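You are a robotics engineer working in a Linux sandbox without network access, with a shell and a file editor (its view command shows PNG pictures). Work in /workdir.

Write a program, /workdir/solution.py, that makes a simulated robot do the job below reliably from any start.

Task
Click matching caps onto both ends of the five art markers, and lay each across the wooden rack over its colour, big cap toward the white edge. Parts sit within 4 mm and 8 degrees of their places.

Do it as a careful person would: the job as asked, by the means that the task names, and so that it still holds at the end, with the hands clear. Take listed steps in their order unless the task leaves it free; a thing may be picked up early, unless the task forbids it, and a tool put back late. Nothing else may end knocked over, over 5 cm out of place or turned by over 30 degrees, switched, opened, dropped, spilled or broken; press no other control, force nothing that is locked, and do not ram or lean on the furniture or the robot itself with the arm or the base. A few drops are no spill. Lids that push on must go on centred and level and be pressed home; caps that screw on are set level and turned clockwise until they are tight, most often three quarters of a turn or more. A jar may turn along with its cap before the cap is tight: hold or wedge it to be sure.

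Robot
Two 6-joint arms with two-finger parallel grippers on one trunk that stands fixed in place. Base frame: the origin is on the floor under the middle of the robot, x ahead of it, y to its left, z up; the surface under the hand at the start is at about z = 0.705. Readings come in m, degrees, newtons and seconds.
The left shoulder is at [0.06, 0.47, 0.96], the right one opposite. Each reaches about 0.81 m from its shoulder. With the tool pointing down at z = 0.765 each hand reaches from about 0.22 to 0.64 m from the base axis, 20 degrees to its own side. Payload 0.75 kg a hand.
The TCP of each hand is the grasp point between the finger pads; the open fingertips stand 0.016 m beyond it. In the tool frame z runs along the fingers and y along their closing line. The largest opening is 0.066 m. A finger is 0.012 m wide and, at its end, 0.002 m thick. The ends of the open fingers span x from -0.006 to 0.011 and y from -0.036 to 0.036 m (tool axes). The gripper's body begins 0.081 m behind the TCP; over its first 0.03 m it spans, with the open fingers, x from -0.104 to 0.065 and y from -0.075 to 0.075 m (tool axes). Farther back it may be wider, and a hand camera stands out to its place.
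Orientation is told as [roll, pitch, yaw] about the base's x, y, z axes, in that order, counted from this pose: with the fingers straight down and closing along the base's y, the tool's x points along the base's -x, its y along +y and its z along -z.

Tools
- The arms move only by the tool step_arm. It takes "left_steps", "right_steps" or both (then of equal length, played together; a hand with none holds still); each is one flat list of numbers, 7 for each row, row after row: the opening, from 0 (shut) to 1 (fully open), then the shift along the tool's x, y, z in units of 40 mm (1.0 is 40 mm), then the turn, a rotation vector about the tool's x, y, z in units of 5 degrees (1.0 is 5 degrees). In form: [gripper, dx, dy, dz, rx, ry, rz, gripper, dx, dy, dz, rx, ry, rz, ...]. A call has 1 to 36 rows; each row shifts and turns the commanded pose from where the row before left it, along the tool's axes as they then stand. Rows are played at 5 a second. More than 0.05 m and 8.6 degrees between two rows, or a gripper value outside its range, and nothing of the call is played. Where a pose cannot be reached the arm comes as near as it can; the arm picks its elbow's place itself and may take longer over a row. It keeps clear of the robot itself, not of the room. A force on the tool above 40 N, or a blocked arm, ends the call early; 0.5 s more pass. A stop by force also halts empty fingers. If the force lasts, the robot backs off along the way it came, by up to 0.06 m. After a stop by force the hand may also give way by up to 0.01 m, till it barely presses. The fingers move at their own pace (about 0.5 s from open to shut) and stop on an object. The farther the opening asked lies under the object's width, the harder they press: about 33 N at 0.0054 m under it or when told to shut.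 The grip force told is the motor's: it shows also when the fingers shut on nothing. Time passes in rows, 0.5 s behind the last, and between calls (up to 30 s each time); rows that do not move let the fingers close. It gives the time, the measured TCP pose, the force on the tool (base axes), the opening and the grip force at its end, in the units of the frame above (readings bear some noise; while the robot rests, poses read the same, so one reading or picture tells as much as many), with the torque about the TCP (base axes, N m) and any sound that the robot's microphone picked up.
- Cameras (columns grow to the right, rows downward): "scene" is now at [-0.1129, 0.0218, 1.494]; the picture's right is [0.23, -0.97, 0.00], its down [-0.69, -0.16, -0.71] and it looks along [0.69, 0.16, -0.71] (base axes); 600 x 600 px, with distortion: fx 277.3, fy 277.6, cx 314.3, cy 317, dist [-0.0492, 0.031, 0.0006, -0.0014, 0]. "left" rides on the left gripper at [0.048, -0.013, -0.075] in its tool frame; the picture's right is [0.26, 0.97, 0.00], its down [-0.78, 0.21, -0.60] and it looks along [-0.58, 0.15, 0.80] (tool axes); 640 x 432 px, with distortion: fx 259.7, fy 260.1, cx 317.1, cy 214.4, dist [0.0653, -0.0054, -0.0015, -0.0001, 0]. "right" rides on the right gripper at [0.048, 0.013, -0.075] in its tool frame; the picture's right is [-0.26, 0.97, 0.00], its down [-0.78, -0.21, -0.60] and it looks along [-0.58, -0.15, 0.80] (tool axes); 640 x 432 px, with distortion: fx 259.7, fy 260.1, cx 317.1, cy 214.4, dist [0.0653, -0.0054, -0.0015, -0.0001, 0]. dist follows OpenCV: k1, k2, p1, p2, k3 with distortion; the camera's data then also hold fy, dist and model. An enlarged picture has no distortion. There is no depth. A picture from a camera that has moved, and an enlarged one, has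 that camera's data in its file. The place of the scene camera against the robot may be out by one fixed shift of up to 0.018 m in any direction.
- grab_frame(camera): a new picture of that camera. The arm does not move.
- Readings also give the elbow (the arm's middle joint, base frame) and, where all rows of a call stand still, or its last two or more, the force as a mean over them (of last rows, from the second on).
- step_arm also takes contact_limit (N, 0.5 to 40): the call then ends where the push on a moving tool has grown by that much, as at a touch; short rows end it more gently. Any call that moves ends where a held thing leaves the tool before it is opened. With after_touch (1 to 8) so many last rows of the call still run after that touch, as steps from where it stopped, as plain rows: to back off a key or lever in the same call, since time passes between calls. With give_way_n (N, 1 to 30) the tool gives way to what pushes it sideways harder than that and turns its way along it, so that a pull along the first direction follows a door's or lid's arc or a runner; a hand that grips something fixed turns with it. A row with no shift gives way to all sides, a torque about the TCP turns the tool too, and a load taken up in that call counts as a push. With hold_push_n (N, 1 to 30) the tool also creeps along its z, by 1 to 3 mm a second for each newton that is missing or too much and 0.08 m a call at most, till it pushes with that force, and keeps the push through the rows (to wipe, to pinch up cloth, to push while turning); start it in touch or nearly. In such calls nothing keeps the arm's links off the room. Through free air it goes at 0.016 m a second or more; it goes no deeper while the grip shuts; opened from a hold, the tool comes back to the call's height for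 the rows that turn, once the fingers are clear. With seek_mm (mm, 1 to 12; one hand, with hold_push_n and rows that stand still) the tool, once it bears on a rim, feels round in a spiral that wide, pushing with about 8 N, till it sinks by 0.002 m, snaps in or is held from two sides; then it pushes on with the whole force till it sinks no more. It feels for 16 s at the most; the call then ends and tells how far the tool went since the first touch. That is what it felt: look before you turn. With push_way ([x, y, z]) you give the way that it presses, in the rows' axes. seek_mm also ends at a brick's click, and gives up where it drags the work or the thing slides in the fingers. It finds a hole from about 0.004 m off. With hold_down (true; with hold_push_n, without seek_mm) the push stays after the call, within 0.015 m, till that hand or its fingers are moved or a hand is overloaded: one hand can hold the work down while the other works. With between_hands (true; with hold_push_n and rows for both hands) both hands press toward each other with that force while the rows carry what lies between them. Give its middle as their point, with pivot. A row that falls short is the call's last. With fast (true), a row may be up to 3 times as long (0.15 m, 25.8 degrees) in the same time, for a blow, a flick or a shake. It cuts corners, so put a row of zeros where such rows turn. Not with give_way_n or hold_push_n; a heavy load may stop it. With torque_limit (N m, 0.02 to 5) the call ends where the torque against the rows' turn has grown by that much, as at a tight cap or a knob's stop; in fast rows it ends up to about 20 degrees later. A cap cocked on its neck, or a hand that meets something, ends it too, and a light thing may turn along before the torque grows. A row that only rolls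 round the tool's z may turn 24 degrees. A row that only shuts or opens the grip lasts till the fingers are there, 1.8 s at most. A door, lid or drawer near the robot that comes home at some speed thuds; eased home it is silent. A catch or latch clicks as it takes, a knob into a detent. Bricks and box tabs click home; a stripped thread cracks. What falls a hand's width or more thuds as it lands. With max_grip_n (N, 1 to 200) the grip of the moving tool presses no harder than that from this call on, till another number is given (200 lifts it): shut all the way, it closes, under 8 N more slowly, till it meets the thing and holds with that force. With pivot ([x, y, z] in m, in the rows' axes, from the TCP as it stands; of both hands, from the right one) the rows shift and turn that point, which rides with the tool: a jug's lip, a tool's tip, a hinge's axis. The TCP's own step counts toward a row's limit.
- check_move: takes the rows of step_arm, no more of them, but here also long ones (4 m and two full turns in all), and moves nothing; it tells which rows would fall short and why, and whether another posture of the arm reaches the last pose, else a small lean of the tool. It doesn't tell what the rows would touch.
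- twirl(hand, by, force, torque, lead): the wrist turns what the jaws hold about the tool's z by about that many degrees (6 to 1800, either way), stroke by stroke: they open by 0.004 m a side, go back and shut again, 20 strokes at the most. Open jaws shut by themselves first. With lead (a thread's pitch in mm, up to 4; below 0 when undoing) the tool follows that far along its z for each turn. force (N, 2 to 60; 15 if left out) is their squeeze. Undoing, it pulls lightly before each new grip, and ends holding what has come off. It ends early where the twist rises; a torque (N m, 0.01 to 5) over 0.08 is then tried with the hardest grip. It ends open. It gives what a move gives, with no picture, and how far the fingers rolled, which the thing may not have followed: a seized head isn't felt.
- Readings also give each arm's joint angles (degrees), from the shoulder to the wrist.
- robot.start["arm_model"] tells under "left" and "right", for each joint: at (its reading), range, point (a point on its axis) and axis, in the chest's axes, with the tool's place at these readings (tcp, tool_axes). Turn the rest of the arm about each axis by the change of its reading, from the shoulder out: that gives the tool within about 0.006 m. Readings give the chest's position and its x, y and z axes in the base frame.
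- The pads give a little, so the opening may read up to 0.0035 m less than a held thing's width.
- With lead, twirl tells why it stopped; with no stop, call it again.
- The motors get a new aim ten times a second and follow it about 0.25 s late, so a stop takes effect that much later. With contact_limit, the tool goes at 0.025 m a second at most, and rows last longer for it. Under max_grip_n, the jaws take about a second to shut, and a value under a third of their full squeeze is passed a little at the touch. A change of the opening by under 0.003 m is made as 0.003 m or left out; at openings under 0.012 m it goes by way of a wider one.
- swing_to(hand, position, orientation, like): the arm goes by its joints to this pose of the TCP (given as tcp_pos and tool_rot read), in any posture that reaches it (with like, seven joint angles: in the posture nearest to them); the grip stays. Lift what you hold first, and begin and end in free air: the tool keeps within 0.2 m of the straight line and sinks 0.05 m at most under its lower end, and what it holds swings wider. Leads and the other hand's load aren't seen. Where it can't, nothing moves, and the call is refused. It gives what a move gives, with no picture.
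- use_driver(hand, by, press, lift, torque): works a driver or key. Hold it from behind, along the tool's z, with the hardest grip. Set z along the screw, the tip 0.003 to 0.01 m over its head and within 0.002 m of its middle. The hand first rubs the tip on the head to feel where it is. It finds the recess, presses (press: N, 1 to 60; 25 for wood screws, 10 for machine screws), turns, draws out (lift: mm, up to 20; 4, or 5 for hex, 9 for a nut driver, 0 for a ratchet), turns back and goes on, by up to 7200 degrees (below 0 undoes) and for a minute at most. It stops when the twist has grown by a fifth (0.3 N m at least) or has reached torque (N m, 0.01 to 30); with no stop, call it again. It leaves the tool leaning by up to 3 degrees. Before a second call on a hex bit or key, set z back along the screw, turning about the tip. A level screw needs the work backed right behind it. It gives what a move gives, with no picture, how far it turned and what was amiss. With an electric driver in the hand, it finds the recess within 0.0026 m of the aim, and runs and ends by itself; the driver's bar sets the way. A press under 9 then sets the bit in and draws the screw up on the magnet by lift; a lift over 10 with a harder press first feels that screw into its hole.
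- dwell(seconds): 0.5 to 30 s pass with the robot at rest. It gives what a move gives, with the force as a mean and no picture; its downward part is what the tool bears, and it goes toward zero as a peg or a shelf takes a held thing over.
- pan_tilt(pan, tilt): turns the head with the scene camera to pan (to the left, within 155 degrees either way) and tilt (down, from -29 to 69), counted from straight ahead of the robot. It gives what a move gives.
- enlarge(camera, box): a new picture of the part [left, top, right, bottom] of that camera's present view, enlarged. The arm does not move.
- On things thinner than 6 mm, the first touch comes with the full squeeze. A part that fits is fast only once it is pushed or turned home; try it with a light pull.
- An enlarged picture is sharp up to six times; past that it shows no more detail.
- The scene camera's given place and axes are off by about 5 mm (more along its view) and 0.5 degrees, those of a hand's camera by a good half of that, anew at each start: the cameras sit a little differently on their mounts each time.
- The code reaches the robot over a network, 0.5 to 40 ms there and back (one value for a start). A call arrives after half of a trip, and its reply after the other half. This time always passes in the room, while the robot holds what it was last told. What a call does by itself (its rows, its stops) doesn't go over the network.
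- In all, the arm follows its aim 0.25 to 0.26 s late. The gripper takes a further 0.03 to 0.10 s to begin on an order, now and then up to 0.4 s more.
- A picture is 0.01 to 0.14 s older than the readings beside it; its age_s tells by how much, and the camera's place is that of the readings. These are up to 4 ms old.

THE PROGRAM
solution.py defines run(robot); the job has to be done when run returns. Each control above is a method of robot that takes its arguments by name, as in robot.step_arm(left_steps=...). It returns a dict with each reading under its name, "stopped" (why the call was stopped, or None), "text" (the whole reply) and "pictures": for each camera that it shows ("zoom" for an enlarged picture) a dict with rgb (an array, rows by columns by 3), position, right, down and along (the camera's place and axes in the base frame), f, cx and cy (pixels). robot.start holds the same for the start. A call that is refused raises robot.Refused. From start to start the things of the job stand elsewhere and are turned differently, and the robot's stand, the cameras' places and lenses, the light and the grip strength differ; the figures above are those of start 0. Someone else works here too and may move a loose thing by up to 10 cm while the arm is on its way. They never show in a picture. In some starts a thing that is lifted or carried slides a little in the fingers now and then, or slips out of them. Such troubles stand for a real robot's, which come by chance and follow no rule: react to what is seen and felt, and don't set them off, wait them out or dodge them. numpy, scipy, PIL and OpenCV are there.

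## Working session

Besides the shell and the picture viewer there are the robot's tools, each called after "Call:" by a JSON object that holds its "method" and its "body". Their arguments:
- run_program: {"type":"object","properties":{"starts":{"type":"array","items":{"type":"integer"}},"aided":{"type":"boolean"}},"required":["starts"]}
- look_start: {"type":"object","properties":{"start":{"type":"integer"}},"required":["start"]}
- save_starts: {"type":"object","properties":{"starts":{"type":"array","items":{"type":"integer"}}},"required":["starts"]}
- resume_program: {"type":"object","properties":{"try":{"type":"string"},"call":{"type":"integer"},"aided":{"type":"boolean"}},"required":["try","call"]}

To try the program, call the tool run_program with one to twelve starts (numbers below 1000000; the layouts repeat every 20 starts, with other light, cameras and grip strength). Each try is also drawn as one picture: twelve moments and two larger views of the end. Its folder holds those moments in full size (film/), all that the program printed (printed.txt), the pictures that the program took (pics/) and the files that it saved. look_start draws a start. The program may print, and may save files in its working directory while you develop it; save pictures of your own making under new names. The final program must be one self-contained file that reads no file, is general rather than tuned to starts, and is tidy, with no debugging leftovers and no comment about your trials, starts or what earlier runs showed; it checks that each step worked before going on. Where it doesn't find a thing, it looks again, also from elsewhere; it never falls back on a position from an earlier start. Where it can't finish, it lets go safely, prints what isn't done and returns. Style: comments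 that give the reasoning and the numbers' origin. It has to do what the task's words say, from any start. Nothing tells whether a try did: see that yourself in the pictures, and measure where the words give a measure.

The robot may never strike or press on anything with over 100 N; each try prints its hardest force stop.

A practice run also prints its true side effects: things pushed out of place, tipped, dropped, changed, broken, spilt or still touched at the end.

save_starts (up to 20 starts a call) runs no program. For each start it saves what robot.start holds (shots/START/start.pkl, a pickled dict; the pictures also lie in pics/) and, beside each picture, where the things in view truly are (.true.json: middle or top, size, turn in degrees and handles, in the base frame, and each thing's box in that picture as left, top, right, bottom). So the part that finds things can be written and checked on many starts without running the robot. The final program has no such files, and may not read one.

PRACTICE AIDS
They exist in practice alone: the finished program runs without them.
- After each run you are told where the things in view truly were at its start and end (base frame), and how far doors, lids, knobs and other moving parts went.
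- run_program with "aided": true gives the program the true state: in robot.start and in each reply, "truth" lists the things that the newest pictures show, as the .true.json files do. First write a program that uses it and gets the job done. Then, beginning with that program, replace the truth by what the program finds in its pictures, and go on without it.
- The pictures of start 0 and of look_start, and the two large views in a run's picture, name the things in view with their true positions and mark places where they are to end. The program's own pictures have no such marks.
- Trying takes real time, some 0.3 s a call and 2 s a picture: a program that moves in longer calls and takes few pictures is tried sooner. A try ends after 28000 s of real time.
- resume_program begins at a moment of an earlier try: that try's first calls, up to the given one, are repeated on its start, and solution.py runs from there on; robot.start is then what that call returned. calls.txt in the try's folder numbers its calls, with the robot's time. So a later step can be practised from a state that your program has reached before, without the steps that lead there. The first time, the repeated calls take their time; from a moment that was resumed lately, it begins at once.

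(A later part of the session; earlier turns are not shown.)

```bash
cd /workdir; ls; wc -l sol.py; sed -n 1,420p sol.py
```

```text
__pycache__
a.txt
armerr.pkl
b.txt
ba.py
ba0.pkl
dbg.py
dev.py
ed.py
exp1.py
exp13.py
fing.py
lg.sh
lq.py
m.png
m2.png
mont.py
mouth.pkl
old
pc.py
pics
pl2.py
plot.py
ps.py
reach.py
runs
shots
sol.py
solution.py
start0
t1.py
t2.py
t3.py
tab.py
tm.py
tmp
tp.py
ts.py
tt.py
tv.py
vis.py
1222 sol.py
from itertools import product

import cv2
import numpy as np
from scipy.linalg import block_diag
from scipy.ndimage import gaussian_filter1d
from scipy.spatial.transform import Rotation

MM, DEG = 1e-3, np.pi / 180
UP = np.array([0.0, 0.0, 1.0])
DOWN = np.diag([-1.0, 1, -1, 1])
SIDES = ('left', 'right')
HUE = {'red': 2, 'yellow': 45, 'green': 138, 'blue': 222, 'purple': 274}
WOOD_HUE = 27
MAT = 0.714
RADIUS = {'marker': 7.5, 'big': 7.93, 'small': 6.7}
HALF = {'marker': 45.5, 'big': 17.7, 'small': 14.5}
END = {'big': 1, 'small': -1}
BARREL = [(-45.5, 7.5, -43.1, 7.5, 'w'), (-43.1, 7.4, -31.4, 7.4, 'c'), (-31.4, 7.5, 31.4, 7.5, 'w'),
          (31.4, 7.4, 43.1, 7.4, 'c'), (43.1, 7.5, 45.5, 7.5, 'w')]
BARE = {'big': [(45.5, 6, 58.5, 6, 'g'), (58.5, 6, 66.5, 3.9, 'g'), (66.5, 2.8, 71, 2.8, 'c'), (71, 2.8, 75.5, 1.2, 'c')],
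        'small': [(-70.3, 1, -64.5, 1.3, 'c'), (-64.5, 1.9, -55.5, 5, 'g'), (-55.5, 5, -45.5, 5, 'g')]}
SLOT = {'red': 64, 'yellow': 32, 'green': 0, 'blue': -32, 'purple': -64}
PATCH_X, PATCH_Y, RAIL_X, TOOTH_Z, NOTCH_Z, NOTCH_Y = 22, 12, 24.5, 13, 2.5, 10.5
PAD_X, TIP_Z, FULL_OPEN = 2.5, 16, 66
IN_HAND = np.array([3 * MM, 0.4 * MM, 2 * MM, 3 * DEG, 0.7 * DEG])
UNITS = np.repeat([MM, DEG], 3)
ON_MAT = np.array([1, 1, 0.1, 0.01, 0.1, 1.5]) * UNITS
RACK_PLAY = np.array([1, 1, 1.5, 2, 1, 1]) * UNITS
ADRIFT = np.array([4, 4, 6, 0.01, 4, 3]) * UNITS
SEARCH = np.array([6, 6, 0, 0, 0, 10]) * UNITS
REST = {**RADIUS, 'rack': 10}
SEATED = 13.1
HANDOVER = 2.5
ROUNDS = 10
HARD = 25
GOOD = {'rack': 0.6, 'marker': 0.7, 'big': 0.75, 'small': 0.75}
ENOUGH = {'rack': 0.4, 'marker': 0.55, 'big': 0.62, 'small': 0.62}
CLOSE = {'rack': 0.33, 'marker': 0.55, 'big': 0.55, 'small': 0.55}
MEETING = (0.39, 0, 0.79)
NIB = {'big': 30, 'small': 25}
GUIDE = {'big': 11, 'small': 8}
PAINT = {'c': 0, 'w': 1, 'g': 2, 'k': 3}


class Trouble(Exception):
    """A step didn't work out."""


def trace(*a, **k):
    pass


# ---------------------------------------------------------------- geometry

def rot(v):
    return cv2.Rodrigues(np.asarray(v, float))[0]


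def rotvec(R):
    return Rotation.from_matrix(R).as_rotvec()


def pose(R=np.eye(3), p=(0, 0, 0)):
    T = np.eye(4)
    T[:3, :3], T[:3, 3] = R, p
    return T


def shift(x=0.0, y=0.0, z=0.0):
    return pose(p=(x, y, z))


def turn(x=0.0, y=0.0, z=0.0):
    return pose(rot([x, y, z]))


def inv(T):
    return pose(T[:3, :3].T, -T[:3, :3].T @ T[:3, 3])


def twist(x):
    return pose(rot(x[3:6]), x[:3])


def nudged(grip, d):
    pads = shift(PAD_X * MM, 0, 10 * MM)
    return pads @ twist([d[0], d[1], d[2], 0, d[3], d[4]]) @ inv(pads) @ grip


def between(A, B):
    D = inv(A) @ B
    return np.r_[D[:3, 3], rotvec(D[:3, :3])]


def apply(T, X):
    return X @ T[:3, :3].T + T[:3, 3]


def norm(v):
    return np.linalg.norm(v, axis=-1)


def unit(v):
    return v / (norm(v)[..., None] + 1e-12)


def square(M):
    u, _, vt = np.linalg.svd(M)
    return u @ vt


def first(option):
    return option[0]


def jacobian(f, x):
    y = f(x)
    return np.array([(f(x + 1e-6 * e) - y) / 1e-6 for e in np.eye(len(x))]).T


# ---------------------------------------------------------------- pictures

class View:
    def __init__(self, picture, camera):
        self.camera = camera
        rgb, self.f = picture['rgb'], picture['f']
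        self.centre = np.array([picture['cx'], picture['cy']])
        if 'dist' in picture:
            lens = np.array([[self.f, 0, self.centre[0]], [0, picture['fy'], self.centre[1]], [0, 0, 1]])
            ideal = lens.copy()
            ideal[1, 1] = self.f
            maps = cv2.initUndistortRectifyMap(lens, np.array(picture['dist']), None, ideal, rgb.shape[1::-1], cv2.CV_32FC1)
            rgb = cv2.remap(rgb, *maps, cv2.INTER_CUBIC)
        self.raw = rgb
        self.pose = pose(square(np.c_[picture['right'], picture['down'], picture['along']]), picture['position'])
        self.size = np.array(rgb.shape[1::-1])
        image = rgb.astype(np.float32)
        top = image.max(2)
        grey = image[(top > 45) & (top < 240) & (top - image.min(2) < 0.3 * top)]
        image = cv2.GaussianBlur(image / np.median(grey, 0), (0, 0), 0.7)
        self.luma = image.mean(2)
        self.chroma = image.max(2) - image.min(2)
        self.hue = cv2.cvtColor(image, cv2.COLOR_RGB2HSV)[..., 0]
        self.maps = {}

    def colour(self, name):
        if name not in self.maps:
            off = np.abs((self.hue - HUE.get(name, WOOD_HUE) + 180) % 360 - 180)
            limit = 19 if name in ('red', 'yellow', 'wood') else 30
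            self.maps[name] = self.chroma * np.clip((limit - off) / 8, 0, 1)
        return self.maps[name]

    def pixel(self, X):
        return X[..., :2] / X[..., 2:] * self.f + self.centre

    def inside(self, uv, margin=3):
        return ((uv > margin) & (uv < self.size - 1 - margin)).all(-1)


def sample(image, uv):
    uv = uv.astype(np.float32)
    return cv2.remap(image, uv[..., 0], uv[..., 1], cv2.INTER_LINEAR, borderMode=cv2.BORDER_REPLICATE)


def edge_rows(points, tangent, inward, paint):
    return np.c_[points * MM, np.broadcast_to(tangent, points.shape), np.broadcast_to(inward, points.shape),
                 np.full(len(points), PAINT[paint])]


def line(a, b, inward, paint, step):
    a, b = np.array(a, float), np.array(b, float)
    at = np.linspace(0, 1, int(norm(b - a) / step) + 2)[1:-1, None]
    return edge_rows(a + (b - a) * at, unit(b - a), inward, paint)


def lathe_edges(profile, eye, step=1.5):
    eye = eye / MM
    facing, rows = np.arctan2(eye[2], eye[1]), [np.zeros((0, 10))]
    for i, (x0, r0, x1, r1, paint) in enumerate(profile):
        slope = (r1 - r0) / (x1 - x0)
        cos = (r0 + slope * (eye[0] - x0)) / np.hypot(eye[1], eye[2])
        if abs(cos) > 0.95:
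            continue
        half = np.arccos(cos)
        for a in (facing + half, facing - half):
            out = np.array([0, np.cos(a), np.sin(a)])
            rows.append(line([x0, 0, 0] + r0 * out, [x1, 0, 0] + r1 * out, -out, paint, step * (2 if paint == 'w' else 1)))
        if paint != 'c' or r0 < 5:
            continue
        for x, r, inward, last in ((x0, r0, 1, i == 0), (x1, r1, -1, i == len(profile) - 1)):
            beyond = i - 2 * inward
            if 0 <= beyond < len(profile) and profile[beyond][4] == 'c' and abs(profile[beyond][1 + inward] - x) < 3:
                continue
            if last and (eye[0] - x) * inward < 0:
                a = facing + np.arange(half + 0.2, 2 * np.pi - half - 0.19, step / r)
            else:
                a = facing + np.arange(0.25 - half, half - 0.24, step / r)
            rows.append(edge_rows(np.c_[x + 0 * a, r * np.cos(a), r * np.sin(a)], np.c_[0 * a, -np.sin(a), np.cos(a)],
                                  [inward, 0, 0], 'c'))
    return np.vstack(rows)


def patch_edges(colour, eye, filled):
    eye, y, rows = eye / MM, SLOT[colour], []
    for s in (1, -1):
        rim = np.vstack([line([-PATCH_X, y + s * PATCH_Y, 0], [PATCH_X, y + s * PATCH_Y, 0], [0, -s, 0], 'c', 2),
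                         line([s * PATCH_X, y - PATCH_Y, 0], [s * PATCH_X, y + PATCH_Y, 0], [-s, 0, 0], 'c', 2)])
        x = rim[:, 0] / MM
        rows.append(rim[np.abs(x + (eye[0] - x) * TOOTH_Z / eye[2]) < RAIL_X - 1])
        near = np.sign(eye[0]) * RAIL_X
        notch = line([near, y, NOTCH_Z], [near, y + s * NOTCH_Y, TOOTH_Z], [0, -s, 1], 'c', 2)
        P = notch[:, :3] / MM
        behind = eye + (P - eye) * eye[2] / (eye[2] - P[:, 2:])
        rows.append(notch[(np.abs(behind[:, 0]) < PATCH_X - 1.5) & (np.abs(behind[:, 1] - y) < PATCH_Y - 1.5)])
    rows = np.vstack(rows)
    for other in filled:
        P = rows[:, 1:3] / MM
        ray, to_axis = unit(eye[1:] - P), [SLOT[other], SEATED] - P
        rows = rows[np.abs(ray[:, 0] * to_axis[:, 1] - ray[:, 1] * to_axis[:, 0]) > RADIUS['marker'] + 2]
    return rows


def finger_edges(width):
    rows = []
    for s in (1, -1):
        def at(x, y, z):
            return [x, s * (width / 2 + y), z]
        rows += [line(at(7.45, 0, 16), at(-2.45, 0, 16), [0, s, 0], 'k', 1.2),
                 line(at(-2.45, 0, 16), at(-9.1, 1.8, -4), [0, s, 0], 'k', 1.5),
                 line(at(7.45, 1.95, 16), at(11.7, 10.4, -4), [-1, -s / 2, 0], 'k', 1.5)]
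    return np.vstack(rows)


def find_edges(view, T, rows, colour, reach):
    X = apply(T, rows[:, :3])
    keep = X[:, 2] > 0.02
    keep[keep] = view.inside(view.pixel(X[keep]))
    rows, X = rows[keep], X[keep]
    p = view.pixel(X)
    if not len(rows):
        return X, p, p, np.zeros(0), 0
    t, inward = (unit(view.pixel(X + rows[:, i:i + 3] @ T[:3, :3].T * 1e-4) - p) for i in (3, 6))
    n = np.c_[-t[:, 1], t[:, 0]]
    n *= np.sign(np.sum(n * inward, 1))[:, None]
    d = np.arange(-reach - 4, reach + 4.01, 0.5)
    uv = p[:, None] + d[:, None] * n[:, None]
    luma, chroma, tint = (sum(sample(image, uv + k * t[:, None]) for k in (-1, 0, 1)) / 3
                          for image in (view.luma, view.chroma, view.colour(colour) if colour else view.chroma))
    paint = rows[:, 9].astype(int)
    level = np.choose(paint[:, None], [tint, luma, -luma, -luma])
    slope = gaussian_filter1d(level, 1.5, axis=1, order=1)
    peak = (slope >= np.roll(slope, 1, 1)) & (slope > np.roll(slope, -1, 1)) & (np.abs(d) <= reach)
    i = np.clip(np.argmax(slope * peak * np.exp(-0.5 * (d / reach) ** 2), 1), 7, len(d) - 8)

    def at(values, k):
        return values[np.arange(len(i)), i + k]
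    a, b, c = at(slope, -1), at(slope, 0), at(slope, 1)
    found = p + (d[i] + 0.25 * (a - c) / np.minimum(a - 2 * b + c, -1e-6))[:, None] * n
    lit = at(luma, -7) + at(chroma, -7) > 0.33
    plain = lit & (at(luma, 7) > 0.28) & (at(tint, 5) < 0.3)
    keep = at(peak, 0) & (at(level, 5) - at(level, -5) > 0.15) & view.inside(found)
    keep &= np.choose(paint, [lit & (at(tint, -6) < 0.5 * at(tint, 6)), plain, plain & (at(tint, -5) < 0.3), at(luma, 5) < 0.35])
    return rows[keep, :3], found[keep], n[keep], np.array([1, 0.6, 0.3, 1])[paint[keep]], len(rows)


class Fit:
    """shapes: (view, edges(eye), colour); place(x): each shape's pose in its camera."""

    def __init__(self, shapes, place, prior, reaches, x=None):
        prior = np.asarray(prior, float)
        stiff = np.diag(prior ** -2) if prior.ndim == 1 else np.linalg.inv(prior)
        x = np.zeros(len(prior)) if x is None else np.array(x, float)
        for reach in reaches:
            found = [find_edges(view, T, edges(inv(T)[:3, 3]), colour, reach)
                     for (view, edges, colour), T in zip(shapes, place(x))]

            def misses(x):
                return np.concatenate([np.sum((shape[0].pixel(apply(T, f[0])) - f[1]) * f[2], 1)
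                                       for shape, T, f in zip(shapes, place(x), found)])
            trust, miss, J = np.concatenate([f[3] for f in found]), misses(x), jacobian(misses, x)
            step = np.zeros(len(x))
            for scale in np.geomspace(max(reach / 2, 1), max(reach / 8, 0.6), 6):
                w = trust / (1 + ((miss + J @ step) / scale) ** 2) ** 2 / (1.2 * scale) ** 2
                H = J.T @ (J * w[:, None]) + stiff
                step = -np.linalg.solve(H, J.T @ (w * miss) + stiff @ x)
            x = x + step
        close = np.split(np.abs(misses(x)) < max(1.0, reach / 3), np.cumsum([len(f[0]) for f in found])[:-1])
        self.x, self.cov = x, np.linalg.inv(H)
        self.hits, self.tried = np.array([c.sum() for c in close]), np.array([f[4] for f in found])
        trace('fit', shapes, place(x), found, self)


class Thing:
    def __init__(self, kind, colour, at=None):
        self.kind, self.colour, self.pose = kind, colour, at
        self.has = set()
        self.mouth_seen, self.seen = False, False
        self.play = RACK_PLAY if kind == 'rack' else ON_MAT

    def __str__(self):
        return {'rack': 'rack', 'marker': f'{self.colour} marker'}.get(self.kind, f'{self.kind} {self.colour} cap')

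    def profile(self):
        if self.kind != 'marker':
            return [(-HALF[self.kind], RADIUS[self.kind], HALF[self.kind], RADIUS[self.kind], 'c')]
        ends = dict(BARE)
        for kind in self.has:
            x = END[kind] * (HALF['marker'] + HALF[kind])
            ends[kind] = [(x - HALF[kind], RADIUS[kind], x + HALF[kind], RADIUS[kind], 'c')]
        return ends['small'] + BARREL + ends['big']

    def axis(self, count=5):
        """Points along the thing's length, in its own frame."""
        if self.kind == 'rack':
            return np.linspace([0, -76 * MM, 0], [0, 76 * MM, 0], count)
        return np.linspace([self.profile()[0][0] * MM, 0, 0], [self.profile()[-1][2] * MM, 0, 0], count)

    def spots(self):
        """Places (mm) seen from above, each with a paint that it shows (+1) or doesn't (-1)."""
        if self.kind == 'rack':
            return ([(x, y, c, 1) for c, y in SLOT.items() if c not in self.has for x in (-10, 0, 10)]
                    + [(47, y, 'white', 1) for y in (-48, -16, 16, 48)]
                    + [(x, y, 'wood', 1) for x in (-33, 33) for y in (-48, -16, 16, 48)])
        c, half, r = self.colour, HALF[self.kind], RADIUS[self.kind]
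        if self.kind == 'marker':
            return ([(x, y, c, sign) for x in (-37, 37) for y, sign in ((-13, -1), (-4, 1), (0, 1), (4, 1), (13, -1))]
                    + [(x, 0, 'white', 1) for x in (-26, -13, 0, 13, 26)])
        return ([(x, y, c, sign) for x in (4 - half, 0, half - 4) for y, sign in ((-2 * r, -1), (-3, 1), (3, 1), (2 * r, -1))]
                + [(x * (half + r + 2), 0, c, -1) for x in (-1, 1)])

    def distance(self, points):
        """How far the nearest of some points is from the thing."""
        X = apply(inv(self.pose), points) / MM
        if self.kind == 'rack':
            boxes = [([-40, -84, -10], [54, 84, 0])] + [([x - 4, -80, 0], [x + 4, 80, TOOTH_Z]) for x in (-28.5, 28.5)]
        else:
            boxes = [self.axis(2) / MM]
        return min(norm(X - np.clip(X, *box)).min() for box in boxes) * MM - RADIUS.get(self.kind, 0) * MM

    def shapes(self, view):
        if self.kind == 'rack':
            return [(view, lambda eye, c=c: patch_edges(c, eye, self.has), c) for c in SLOT]
        return [(view, lambda eye: lathe_edges(self.profile(), eye), self.colour)]

    def match(self, view, eye, at, reaches, play=SEARCH):
        """Fit the thing to one picture from a guess: the share of its edges found, and its pose."""
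        shapes = self.shapes(view)
        fit = Fit(shapes, lambda x: [inv(eye) @ at @ twist(x)] * len(shapes), np.maximum(play, self.play), reaches)
        return fit.hits.sum() / max(fit.tried.sum(), 30), at @ twist(fit.x)

    def find_mouth(self, view, at):
        """Tell by the end that faces the camera which way round a cap lies. at: the cap's pose in the camera."""
        eye, half, r = inv(at)[:3, 3], HALF[self.kind] * MM, RADIUS[self.kind] * MM
        end, up = np.array([np.sign(eye[0]) * half, 0, 0]), unit(eye * [0, 1, 1])
        if abs(eye[0]) - half < np.sin(22 * DEG) * norm(eye - end) or norm(eye) > 0.25:
            return

        def face(across, heights):
            points = [end + r * (a * np.cross([1, 0, 0], up) + h * up) for a in across for h in heights]
            return view.pixel(apply(at, np.array(points)))[None]
        row = np.linspace(-0.45, 0.45, 5)
        parts = face(row, (0.05, 0.2, 0.35)), face(row, (-0.4, -0.55, -0.7)), face((-0.85, 0.85), np.linspace(-0.3, 0.3, 5))
        if min(sample(view.colour(self.colour), uv).min() for uv in parts) < 0.06:
            return
        upper, lower, rim = (np.median(sample(view.luma, uv)) for uv in parts)
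        depth = upper ** 2 / (lower * rim)
        trace('mouth', str(self), eye[0] > 0, round(depth, 2))
        self.mouth_seen = not 0.65 < depth < 0.85
        if self.mouth_seen and (depth < 0.75) != (eye[0] > 0):
            self.pose = self.pose @ turn(z=np.pi)


class Plan:
    """The table from above, as maps of each paint."""
    CELL = 2 * MM

    def __init__(self, view, eye):
        x, y = np.meshgrid(np.arange(0.16, 0.75, self.CELL), np.arange(-0.5, 0.5, self.CELL), indexing='ij')
        self.points = np.dstack([x, y, np.full(x.shape, MAT + RADIUS['marker'] * MM)])
        X = apply(inv(eye), self.points)
        uv = view.pixel(X)
        shown = view.inside(uv) & (X[..., 2] > 0)
        paints = {name: (view.colour(name) - 0.15) / 0.3 for name in HUE}
        paints['white'] = (view.luma - 1.1 - view.chroma / 2) / 0.2
        paints['wood'] = np.minimum(view.colour('wood') / 0.15, (0.9 - view.luma) / 0.2)
        self.maps = {name: cv2.GaussianBlur(sample(np.clip(m, 0, 1), uv) * shown, (0, 0), 1) for name, m in paints.items()}

    def guesses(self, thing, count=4):
        """The likeliest poses of a thing, by laying its spots over the maps at every place and turn."""
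        best, turns = np.full(self.points.shape[:2], -np.inf), np.zeros(self.points.shape[:2])
        for yaw in np.arange(0, 360 if thing.kind == 'rack' else 180, 6) * DEG:
            R = rot(UP * yaw)[:2, :2] * MM / self.CELL
            score = sum(sign * np.roll(self.maps[paint], -np.round(R @ (x, y)).astype(int), (0, 1))
                        for x, y, paint, sign in thing.spots())
            turns[score > best] = yaw
            best = np.maximum(best, score)
        enough = max(0.75 * best.max(), 0.35 * sum(spot[3] > 0 for spot in thing.spots()))
        for _ in range(count):
            cell = np.unravel_index(best.argmax(), best.shape)
            if best[cell] < enough:
                return
            yield shift(*self.points[cell][:2], MAT + REST[thing.kind] * MM) @ turn(z=turns[cell])
            best[norm(self.points - self.points[cell]) < 15 * MM] = -np.inf


# ---------------------------------------------------------------- arms

def hand_points(opening):
    fingers = [[x, s * (opening / 2 + 2 + 0.37 * up), TIP_Z - up]
               for up in (0, 4, 8, 12, 16, 22, 30, 45) for x in (-2.5 - 0.33 * up, PAD_X, 7.5 + 0.21 * up) for s in (1, -1)]
    body = [[x, s * y, z] for x, y, z in ((65, 35, -68), (25, 75, -81), (-25, 75, -81), (-62, 30, -95), (-115, 30, -95))
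            for s in (1, 0.5, 0, -0.5, -1)]
    return np.array(fingers + body) * MM


def grip_for(kind, way, tilt, roll=0.0):
    """Pose in the hand of a thing taken off the mat."""
    r = RADIUS[kind]
    depth = ((r - 0.8 - (r + 2) * abs(np.sin(roll))) / np.cos(roll) - 5 * abs(np.sin(tilt))) / np.cos(tilt)
```

```bash
cd /workdir; sed -n 420,860p sol.py
```

```text
    depth = ((r - 0.8 - (r + 2) * abs(np.sin(roll))) / np.cos(roll) - 5 * abs(np.sin(tilt))) / np.cos(tilt)
    return inv(turn(z=(way > 0) * np.pi) @ turn(y=np.pi) @ turn(y=tilt) @ shift(-PAD_X * MM, 0, (depth - TIP_Z) * MM))


def hand_at(place, grip, roll):
    return place @ turn(x=roll) @ inv(grip)


def seat(kind):
    """The end of the barrel that takes this cap, in the marker's frame, with x pointing outward."""
    return turn(z=(kind == 'small') * np.pi) @ shift(HALF['marker'] * MM)


def marker_in(kind, grip):
    """The marker's pose in a hand that holds it by this cap."""
    return grip @ shift(HALF[kind] * MM) @ turn(z=np.pi) @ inv(seat(kind))


def slot(colour):
    return shift(0, SLOT[colour] * MM, SEATED * MM)


class Arm:
    JOINTS = [0, 1, 3, 4, 5, 6]
    SLACK = np.array([0.1, 1.2, 0.3, 0.05, 0.15, 0.05]) * DEG
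    LEARN = np.array([0.25, 0.5, 0.35, 0.3, 0.3, 0.3])
    EASE = np.array([3, 0.001, 0.7, 1.5, 1.5, 1.5]) * DEG
    STIFFNESS = np.array([155, 265, 227, 80, 200, 60])
    LOCAL = np.r_[[1.5 * MM] * 3, [0.4 * DEG] * 3]

    def __init__(self, side, start):
        model, chest = start['arm_model'][side], np.array(start['chest position'])
        self.side = side
        self.zero = np.array(model['at'])[self.JOINTS] * DEG
        self.range = np.array(model['range'])[self.JOINTS] * DEG
        self.points = np.array(model['point'])[self.JOINTS] + chest
        self.axes = unit(np.array(model['axis'])[self.JOINTS])
        self.tool = pose(square(np.array(model['tool_axes']).T), np.array(model['tcp']) + chest)
        self.wrist = apply(inv(self.tool), self.points[4])
        self.upper, self.fore = norm(self.points[2] - self.points[1]), norm(self.points[4] - self.points[2])
        self.read(start)
        self.aim, self.opening = self.q.copy(), FULL_OPEN
        self.sag, self.slack = np.array([0, -1.1, -0.3, 0, 0, 0]) * DEG, self.SLACK.copy()
        self.eye = inv(self.tcp) @ View(start['pictures'][side], side).pose
        self.error = np.zeros(21)
        self.cov = np.diag(np.r_[[2 * DEG] * 6, [3 * MM] * 3, [0.5 * DEG] * 3, [8 * MM] * 3, self.LOCAL] ** 2)
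        self.seen_at = self.q.copy()
        self.holds, self.grip, self.knows_fingers = None, None, False
        self.outward = 1 if side == 'left' else -1

    def read(self, reply):
        R = Rotation.from_euler('xyz', reply[self.side + '_tool_rot'], degrees=True).as_matrix() @ np.diag([-1, 1, -1])
        self.tcp = pose(R, reply[self.side + '_tcp_pos'])
        self.q = self.polish(self.tcp, np.array(reply[self.side + '_joint angles'])[self.JOINTS] * DEG)
        self.width = reply[self.side + '_gripper_width'] / MM

    def chain(self, q):
        T, axes, points = np.eye(4), [], []
        for axis, point, angle in zip(self.axes, self.points, q - self.zero):
            axes.append(T[:3, :3] @ axis)
            points.append(apply(T, point))
            R = rot(axis * angle)
            T = T @ pose(R, point - R @ point)
        T, axes = T @ self.tool, np.array(axes)
        return T, np.vstack([np.cross(axes, T[:3, 3] - np.array(points)).T, axes.T])

    def polish(self, T, q):
        for _ in range(4):
            now, J = self.chain(q)
            miss = np.r_[T[:3, 3] - now[:3, 3], rotvec(T[:3, :3] @ now[:3, :3].T)]
            q = q + np.linalg.solve(J.T @ J + 1e-6 * np.eye(6), J.T @ miss)
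        return q

    def model(self, q, error):
        return shift(*error[12:15]) @ self.chain(q + error[:6])[0] @ twist(error[6:12] + error[15:])

    def nearness(self, q):
        return np.exp(-np.sum(((q - self.seen_at) / (np.array([20, 20, 20, 60, 60, 90]) * DEG)) ** 2))

    def hand(self, q=None):
        q = self.q if q is None else q
        return self.model(q, np.r_[self.error[:15], self.error[15:] * self.nearness(q)])

    def solve(self, H, exact=True):
        """Joint angles that put the hand at H, or None."""
        T = shift(*-self.error[12:15]) @ H @ inv(twist(self.error[6:12]))
        w = apply(T, self.wrist) - self.points[1]
        d, a, b = norm(w), self.upper, self.fore
        if not 0.1 < d < a + b - 2 * MM:
            return None
        slope = np.arctan2(np.hypot(*w[:2]), w[2])
        upper = slope - np.arccos((a * a + d * d - b * b) / (2 * a * d))
        fore = slope + np.arccos((b * b + d * d - a * a) / (2 * b * d))
        shoulder = upper - 11.3 * DEG
        q = np.array([np.arctan2(w[1], w[0]) * np.sign(self.axes[0, 2]), shoulder, fore - shoulder, 0, 0, 0])
        straight, J = self.chain(q)
        roll, pitch, spin = J[3:, 3:].T
        B = np.c_[roll, pitch, np.cross(roll, pitch)]
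        q[3:] = Rotation.from_matrix(B.T @ T[:3, :3] @ straight[:3, :3].T @ B).as_euler('XYX') * [1, 1, np.sign(roll @ spin)]
        if exact:
            q = self.polish(T, q)
            T = T @ inv(twist(self.error[15:] * self.nearness(q - self.error[:6])))
            q = self.polish(T, q)
        q = q - self.error[:6]
        return q if self.room(q) > 0 else None

    def room(self, q):
        return np.minimum(q - self.range[:, 0], self.range[:, 1] - q).min()

    def outline(self):
        """Points on the hand and on what it holds, in the tool frame."""
        load = [apply(self.grip, self.holds.axis(2))] if self.holds else []
        return np.vstack([hand_points(self.opening)] + load)

    def doubt(self):
        """Covariance of the hand's true pose about the modelled one."""
        keep = np.r_[np.ones(15), np.full(6, self.nearness(self.q))]
        self.error = self.error * keep
        self.cov = self.cov * np.outer(keep, keep) + np.diag(np.r_[np.zeros(15), (1.05 - keep[15:] ** 2) * self.LOCAL ** 2])
        self.seen_at = self.q.copy()
        H = self.hand()
        J = jacobian(lambda e: between(H, self.model(self.q, e)), self.error)
        return J, J @ self.cov @ J.T

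    def learn(self, J, before, offset, after):
        seen = self.hand() @ twist(offset)
        gain = self.cov @ J.T @ np.linalg.inv(before)
        self.cov = self.cov - gain @ (before - after) @ gain.T
        for _ in range(3):
            self.error = self.error + gain @ between(self.hand(), seen)


class Job:
    def __init__(self, robot):
        self.robot, self.reply, self.plain = robot, robot.start, robot.start['pictures']
        self.left, self.right = self.arms = [Arm(side, robot.start) for side in SIDES]
        self.rack = Thing('rack', None)
        self.markers = [Thing('marker', colour) for colour in HUE]
        self.caps = {(kind, colour): Thing(kind, colour) for kind in END for colour in HUE}
        self.head, self.mat, self.clicked = None, None, False

    def loose(self):
        """All that is neither in a hand nor on a marker."""
        caps = [self.caps[kind, marker.colour] for marker in self.markers for kind in END if kind not in marker.has]
        return [thing for thing in [self.rack] + self.markers + caps if all(thing is not arm.holds for arm in self.arms)]

    def lying(self):
        return [thing for thing in self.loose() if thing.seen]

    def other(self, arm):
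        return self.right if arm is self.left else self.left

    def misfit(self, marker):
        """How far a marker lies from its place on the rack, in parts of the 4 mm and 8 degrees allowed."""
        if not (self.rack.seen and marker in self.lying() and len(marker.has) == 2):
            return np.inf
        off = between(self.rack.pose @ slot(marker.colour), marker.pose)
        return max(norm(off[:2]) / (4 * MM), abs(off[5]) / (8 * DEG))

    # ------------------------------------------------------------ moving

    def call(self, control, **arguments):
        self.reply = getattr(self.robot, control)(**arguments)
        for arm in self.arms:
            arm.read(self.reply)
        self.clicked |= 'snap' in str(self.reply.get('heard'))
        trace('call', self, control)
        return self.reply

    def drive(self, aims, speed=25 * MM, rest=0):
        """aims: {arm: joint angles to command}."""
        count = 1
        for arm, aim in aims.items():
            way = norm(arm.chain(aim)[0][:3, 3] - arm.chain(arm.aim)[0][:3, 3])
            count = max(count, int(max(way / speed, np.abs(aim - arm.aim).sum() / (8 * DEG))) + 1)
        rows, share = {}, np.r_[np.linspace(0, 1, count + 1), np.ones(rest)]
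        for arm, aim in aims.items():
            path = np.array([arm.chain(arm.aim + (aim - arm.aim) * s)[0] for s in share])
            path[:, :3, 3] = np.outer(1 - share, path[0, :3, 3]) + np.outer(share, path[-1, :3, 3])
            lowest = (path[:, 2, :3] @ arm.outline().T).min(1)
            path[:, 2, 3] += np.maximum(lowest[0] * (1 - share) + lowest[-1] * share - lowest, 0)
            rows[arm] = np.array([np.r_[arm.opening / FULL_OPEN, between(A, B) / np.repeat([40 * MM, 5 * DEG], 3)]
                                  for A, B in zip(path, path[1:])])
            arm.aim = aim.copy()
        for i in range(0, count + rest, 36):
            reply = self.call('step_arm', **{arm.side + '_steps': r[i:i + 36].ravel().tolist() for arm, r in rows.items()})
            if reply['stopped']:
                for arm in aims:
                    arm.aim = arm.q.copy()
                break
        for arm in self.arms:
            if arm.holds and arm.width < 8:
                lost, arm.holds = arm.holds, None
                lost.play = ADRIFT
                raise Trouble(f'the {lost} is not in the hand')
        if reply['stopped']:
            raise Trouble(reply['stopped'])

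    def swing(self, arm, H):
        q = arm.solve(H)
        if q is None:
            raise Trouble('out of reach')
        T = arm.chain(q)[0]
        angles = Rotation.from_matrix(T[:3, :3] @ DOWN[:3, :3]).as_euler('xyz', degrees=True)
        self.call('swing_to', hand=arm.side, position=T[:3, 3].tolist(), orientation=angles.tolist(),
                  like=np.insert(q / DEG, 2, 0).tolist())
        arm.aim = q

    def go(self, goals, **options):
        """goals: {arm: joint angles to arrive at}."""
        if any(q is None for q in goals.values()):
            raise Trouble('out of reach')
        way = {arm: np.clip((q - arm.q) / (0.12 * DEG), -1, 1) for arm, q in goals.items()}
        self.drive({arm: q + arm.sag + arm.slack * way[arm] for arm, q in goals.items()}, **options)
        for arm, q in goals.items():
            short = np.clip(q - arm.q, -DEG, DEG)
            arm.sag += arm.LEARN * short
            arm.slack = np.clip(arm.slack + arm.LEARN / 2 * short * way[arm], arm.SLACK / 2, arm.SLACK * 1.4)

    def move(self, hands, **options):
        self.go({arm: arm.solve(H) for arm, H in hands.items()}, **options)

    def correct(self, arms, miss):
        """One small step of the arms that takes the weighted miss(joint angles) toward zero."""
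        q = np.concatenate([arm.q for arm in arms])
        ease, step = np.tile(Arm.EASE, len(arms)), np.zeros(len(q))
        J = jacobian(lambda x: miss(*x.reshape(-1, 6)), q)
        for _ in range(2):
            step -= np.linalg.solve(J.T @ J + np.diag(ease ** -2), J.T @ miss(*(q + step).reshape(-1, 6)))
        self.go(dict(zip(arms, (q + step).reshape(-1, 6))), speed=4 * MM, rest=1)

    def settle(self, arm, H, tolerance):
        scale = np.r_[0.2 * MM * np.array(tolerance), [0.6 * DEG] * 3]
        for k in range(8):
            miss = between(H, arm.hand())
            if norm(miss[:3] / MM / tolerance) < 1 and norm(miss[3:]) < 1.5 * DEG:
                break
            q = arm.solve(H)
            if q is None or abs(q[1] - arm.q[1]) > 0.6 * DEG:
                self.go({arm: q}, speed=8 * MM, rest=1)
            else:
                self.correct([arm], lambda q: between(H, arm.hand(q)) / scale)
        trace('settle', arm, k, between(H, arm.hand()))

    def jaws(self, arm, opening):
        arm.opening = opening
        self.drive({arm: arm.aim}, rest=2)

    def let_go(self, arm):
        """Open just enough and draw the fingers back along their length."""
        arm.holds = None
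        self.jaws(arm, 23)
        self.move({arm: arm.hand() @ shift(z=-0.02)}, speed=6 * MM)
        self.move({arm: shift(z=0.02) @ arm.hand() @ shift(z=-0.035)})

    def aside(self, arm):
        """Where a hand is out of the other's way and out of the head's view: with a load, still over the mat."""
        if not arm.holds:
            return shift(0.3, 0.5 * arm.outward, 0.95) @ DOWN
        H = arm.hand()
        spot = shift(np.clip(H[0, 3], 0.33, 0.45), 0.24 * arm.outward, 0.79)
        return min((spot @ turn(z=yaw * DEG) @ pose(H[:3, :3]) for yaw in (0, 30, -30, 60, -60)), key=lambda H: self.strain(arm, H))

    def make_room(self, *arms):
        far = {arm: self.aside(arm) for arm in arms if norm(self.aside(arm)[:3, 3] - arm.hand()[:3, 3]) > 0.04}
        if far:
            self.move(far)

    # ------------------------------------------------------------ looking

    def picture(self, camera, middle=None, size=None):
        """A plain picture, or an enlarged square about a direction (both as tangents of the view angle)."""
        if middle is None:
            reply = self.robot.grab_frame(camera=camera)
        else:
            plain = self.plain[camera]
            size = round(size * plain['f'])
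            corner = np.multiply(middle, plain['f']) + [plain['cx'], plain['cy']] - size / 2
            left, top = np.clip(corner, 0, np.array(plain['rgb'].shape[1::-1]) - size).astype(int).tolist()
            reply = self.robot.enlarge(camera=camera, box=[left, top, left + size, top + size])
        picture, = reply['pictures'].values()
        trace('picture', self, camera, picture, reply)
        return picture

    def wrist_view(self, arm):
        view = View(self.picture(arm.side), arm.side)
        if not arm.knows_fingers and not arm.holds:
            fit = Fit([(view, lambda eye: finger_edges(arm.width), None)], lambda x: [inv(arm.eye) @ twist(x)],
                      [4 * MM] * 3 + [0.15 * DEG] * 3, [16, 8, 4, 2])
            trace('fingers', arm.side, fit.hits, fit.tried, fit.x / UNITS)
            if fit.hits[0] > 0.6 * fit.tried[0]:
                arm.eye, arm.knows_fingers = inv(twist(fit.x)) @ arm.eye, True
        return view

    def close_up(self, point):
        X = apply(inv(self.head), point)
        return View(self.picture('scene', X[:2] / X[2], 0.36), 'scene')

    def overview(self):
        """Three enlarged pictures of the table, joined into one."""
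        f, centre, joined = 1250, np.array([850, 250]), np.zeros((600, 1700, 3), np.uint8)
        for across in (-0.44, 0.44, 0):
            tile = self.picture('scene', (across, 0.04), 0.48)
            scale = f / tile['f']
            cv2.warpAffine(tile['rgb'], np.c_[scale * np.eye(2), centre - scale * np.array([tile['cx'], tile['cy']])],
                           joined.shape[1::-1], joined, cv2.INTER_CUBIC, cv2.BORDER_TRANSPARENT)
        return View({**tile, 'rgb': joined, 'f': f, 'cx': centre[0], 'cy': centre[1]}, 'scene')

    def survey(self):
        self.make_room(*self.arms)
        view = self.overview()
        if self.head is None:
            self.head = view.pose
        plan = Plan(view, self.head)
        for thing in self.loose():
            if thing.kind == 'marker' and thing.colour in self.rack.has:
                thing.pose = self.rack.pose @ slot(thing.colour)
            self.locate(thing, view, plan)
        if self.rack.seen:
            self.rack.has = {marker.colour for marker in self.markers if self.misfit(marker) < 3}
        if self.mat is None and len(self.lying()) > 8:
            self.level(view)
            parts = np.vstack([apply(thing.pose, thing.axis(2)) for thing in self.lying() if thing is not self.rack])
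            self.mat = parts.min(0), parts.max(0)

    def locate(self, thing, view, plan):
        """Confirm a thing where it was, or else search the whole table for it."""
        eye, found = self.camera(view.camera), []
        if thing.pose is not None:
            share, at = thing.match(view, eye, thing.pose, (8, 4, 3))
            found.append((share + 0.03, at))
        if not found or share < GOOD[thing.kind]:
            flips = (0, np.pi) if thing.kind == 'marker' else (0,)
            found += [thing.match(view, eye, at @ turn(z=flip), (10, 5, 3)) for at in plan.guesses(thing) for flip in flips]
        share, at = max(found, key=first, default=(0, None))
        thing.seen = share > ENOUGH[thing.kind]
        trace('locate', self, thing, [f[0] for f in found], at)
        if thing.seen:
            if thing.pose is not None and norm(between(thing.pose, at) / [8, 8, 20, 90, 20, 20] / UNITS) > 1:
                thing.mouth_seen, thing.play = False, thing.play if thing is self.rack else ADRIFT
            thing.pose = at

    def search(self, thing):
        """Look for what the head doesn't see with the cameras of the empty hands."""
        for arm in self.arms:
            for x, y in ((0.22, 0.25), (0.4, 0.3), (0.4, 0.12), (0.25, 0.05), (0.4, -0.05)):
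                H = shift(x, y * arm.outward, 0.84) @ DOWN
                if not (thing.seen or arm.holds) and self.strain(arm, H) < 5:
                    arm.opening = FULL_OPEN
                    self.move({arm: H}, rest=1)
                    view = self.wrist_view(arm)
                    self.observe([view], [arm])
                    self.locate(thing, view, Plan(view, self.camera(arm.side)))
            self.make_room(arm)
        if not thing.seen:
            self.empty_hands()
            raise Trouble(f'the {thing} is nowhere to be seen')

    def level(self, view):
        """Correct the head camera's height and lean by the known sizes of what lies on the level mat."""
        things = self.lying()
        shapes, owners = zip(*[(shape, i) for i, thing in enumerate(things) for shape in thing.shapes(view)])

        def poses(x):
            head = pose(rot([x[0], x[1], 0]) @ self.head[:3, :3], self.head[:3, 3] + UP * x[2])
            return head, [thing.pose @ twist(d) for thing, d in zip(things, x[3:].reshape(-1, 6))]

        def place(x):
            head, at = poses(x)
            return [inv(head) @ at[i] for i in owners]
        play = [np.maximum(thing.play, 5 * SEARCH) for thing in things]
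        fit = Fit(shapes, place, np.r_[0.5 * DEG, 0.5 * DEG, 12 * MM, np.ravel(play)], (5, 3, 3))
        trace('level', fit.x[:3] / [DEG, DEG, MM], np.sqrt(np.diag(fit.cov))[:3] / [DEG, DEG, MM], np.round(fit.hits / fit.tried, 2))
        self.head, at = poses(fit.x)
        for thing, T in zip(things, at):
            thing.pose = T

    def camera(self, name):
        if name == 'scene':
            return self.head
        arm = self.arms[SIDES.index(name)]
        return arm.hand() @ arm.eye

    def rough_offset(self, arm, view, cov):
        """Of many possible errors of the hand, the one that lays most coloured spots on their colour."""
        errors = np.random.default_rng(0).multivariate_normal(np.zeros(6), cov, 4000)
        score = -0.05 * np.sum(errors @ np.linalg.inv(cov) * errors, 1)
        for colour in HUE:
            spots = [apply(thing.pose, np.array([x, y, 0]) * MM)
                     for thing in self.lying() for x, y, paint, sign in thing.spots() if paint == colour and sign > 0]
            X = apply(inv(arm.hand()), np.reshape(spots, (-1, 3)))
            X = X[(apply(inv(arm.eye), X)[:, 2] > 0.05) & (norm(X) < 0.3)]
            if len(X):
                X = apply(inv(arm.eye), X - errors[:, None, :3] - np.cross(errors[:, None, 3:], X))
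                uv = view.pixel(X)
                glow = cv2.GaussianBlur(np.clip(view.colour(colour) / 0.4, 0, 1), (0, 0), 5)
                score += np.sum(sample(glow, uv) * view.inside(uv), 1)
        return errors[score.argmax()]

    def observe(self, views, arms, reaches=(12, 8, 5, 3)):
        """Fit hands, what they hold and what lies about to pictures of one moment."""
        doubts = {arm: arm.doubt() for arm in arms}
        hands = {arm: arm.hand() for arm in arms}
        holder = {arm.holds: arm for arm in arms if arm.holds}
        shapes, owners = [], []
        for view in views:
            for thing in self.lying() + list(holder):
                at = hands[holder[thing]] @ holder[thing].grip if thing in holder else thing.pose
                X = apply(inv(self.camera(view.camera)) @ at, thing.axis())
                if view.inside(view.pixel(X[X[:, 2] > 0.03])).any() and (view.camera == 'scene' or norm(X).min() < 0.35):
                    for shape in thing.shapes(view):
                        shapes.append(shape)
                        owners.append(thing)
        if not shapes:
            return {}, {}
        blocks = {arm: doubts[arm][1] for arm in arms}
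        for thing in owners:
            blocks[thing] = np.diag((IN_HAND if thing in holder else thing.play) ** 2)
        ends = np.cumsum([len(b) for b in blocks.values()])
        part = {key: slice(end - len(b), end) for (key, b), end in zip(blocks.items(), ends)}

        def poses(x):
            at = {arm: hands[arm] @ twist(x[part[arm]]) for arm in arms}
            for thing in dict.fromkeys(owners):
                d = x[part[thing]]
                at[thing] = at[holder[thing]] @ nudged(holder[thing].grip, d) if thing in holder else thing.pose @ twist(d)
            return at

        def place(x):
            at = poses(x)
            eyes = {'scene': inv(self.head), **{arm.side: inv(at[arm] @ arm.eye) for arm in arms}}
            return [eyes[shape[0].camera] @ at[thing] for shape, thing in zip(shapes, owners)]
        guess = np.zeros(ends[-1])
        if len(views) == 1 and np.trace(blocks[arms[0]][:3, :3]) > (6 * MM) ** 2:
            guess[:6] = self.rough_offset(arms[0], views[0], blocks[arms[0]])
            reaches = (16,) + reaches
        fit = Fit(shapes, place, block_diag(*blocks.values()), reaches, guess)
        for arm in arms:
            arm.learn(*doubts[arm], fit.x[part[arm]], fit.cov[part[arm], part[arm]])
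            if arm.holds in part:
                arm.grip = nudged(arm.grip, fit.x[part[arm.holds]])
```

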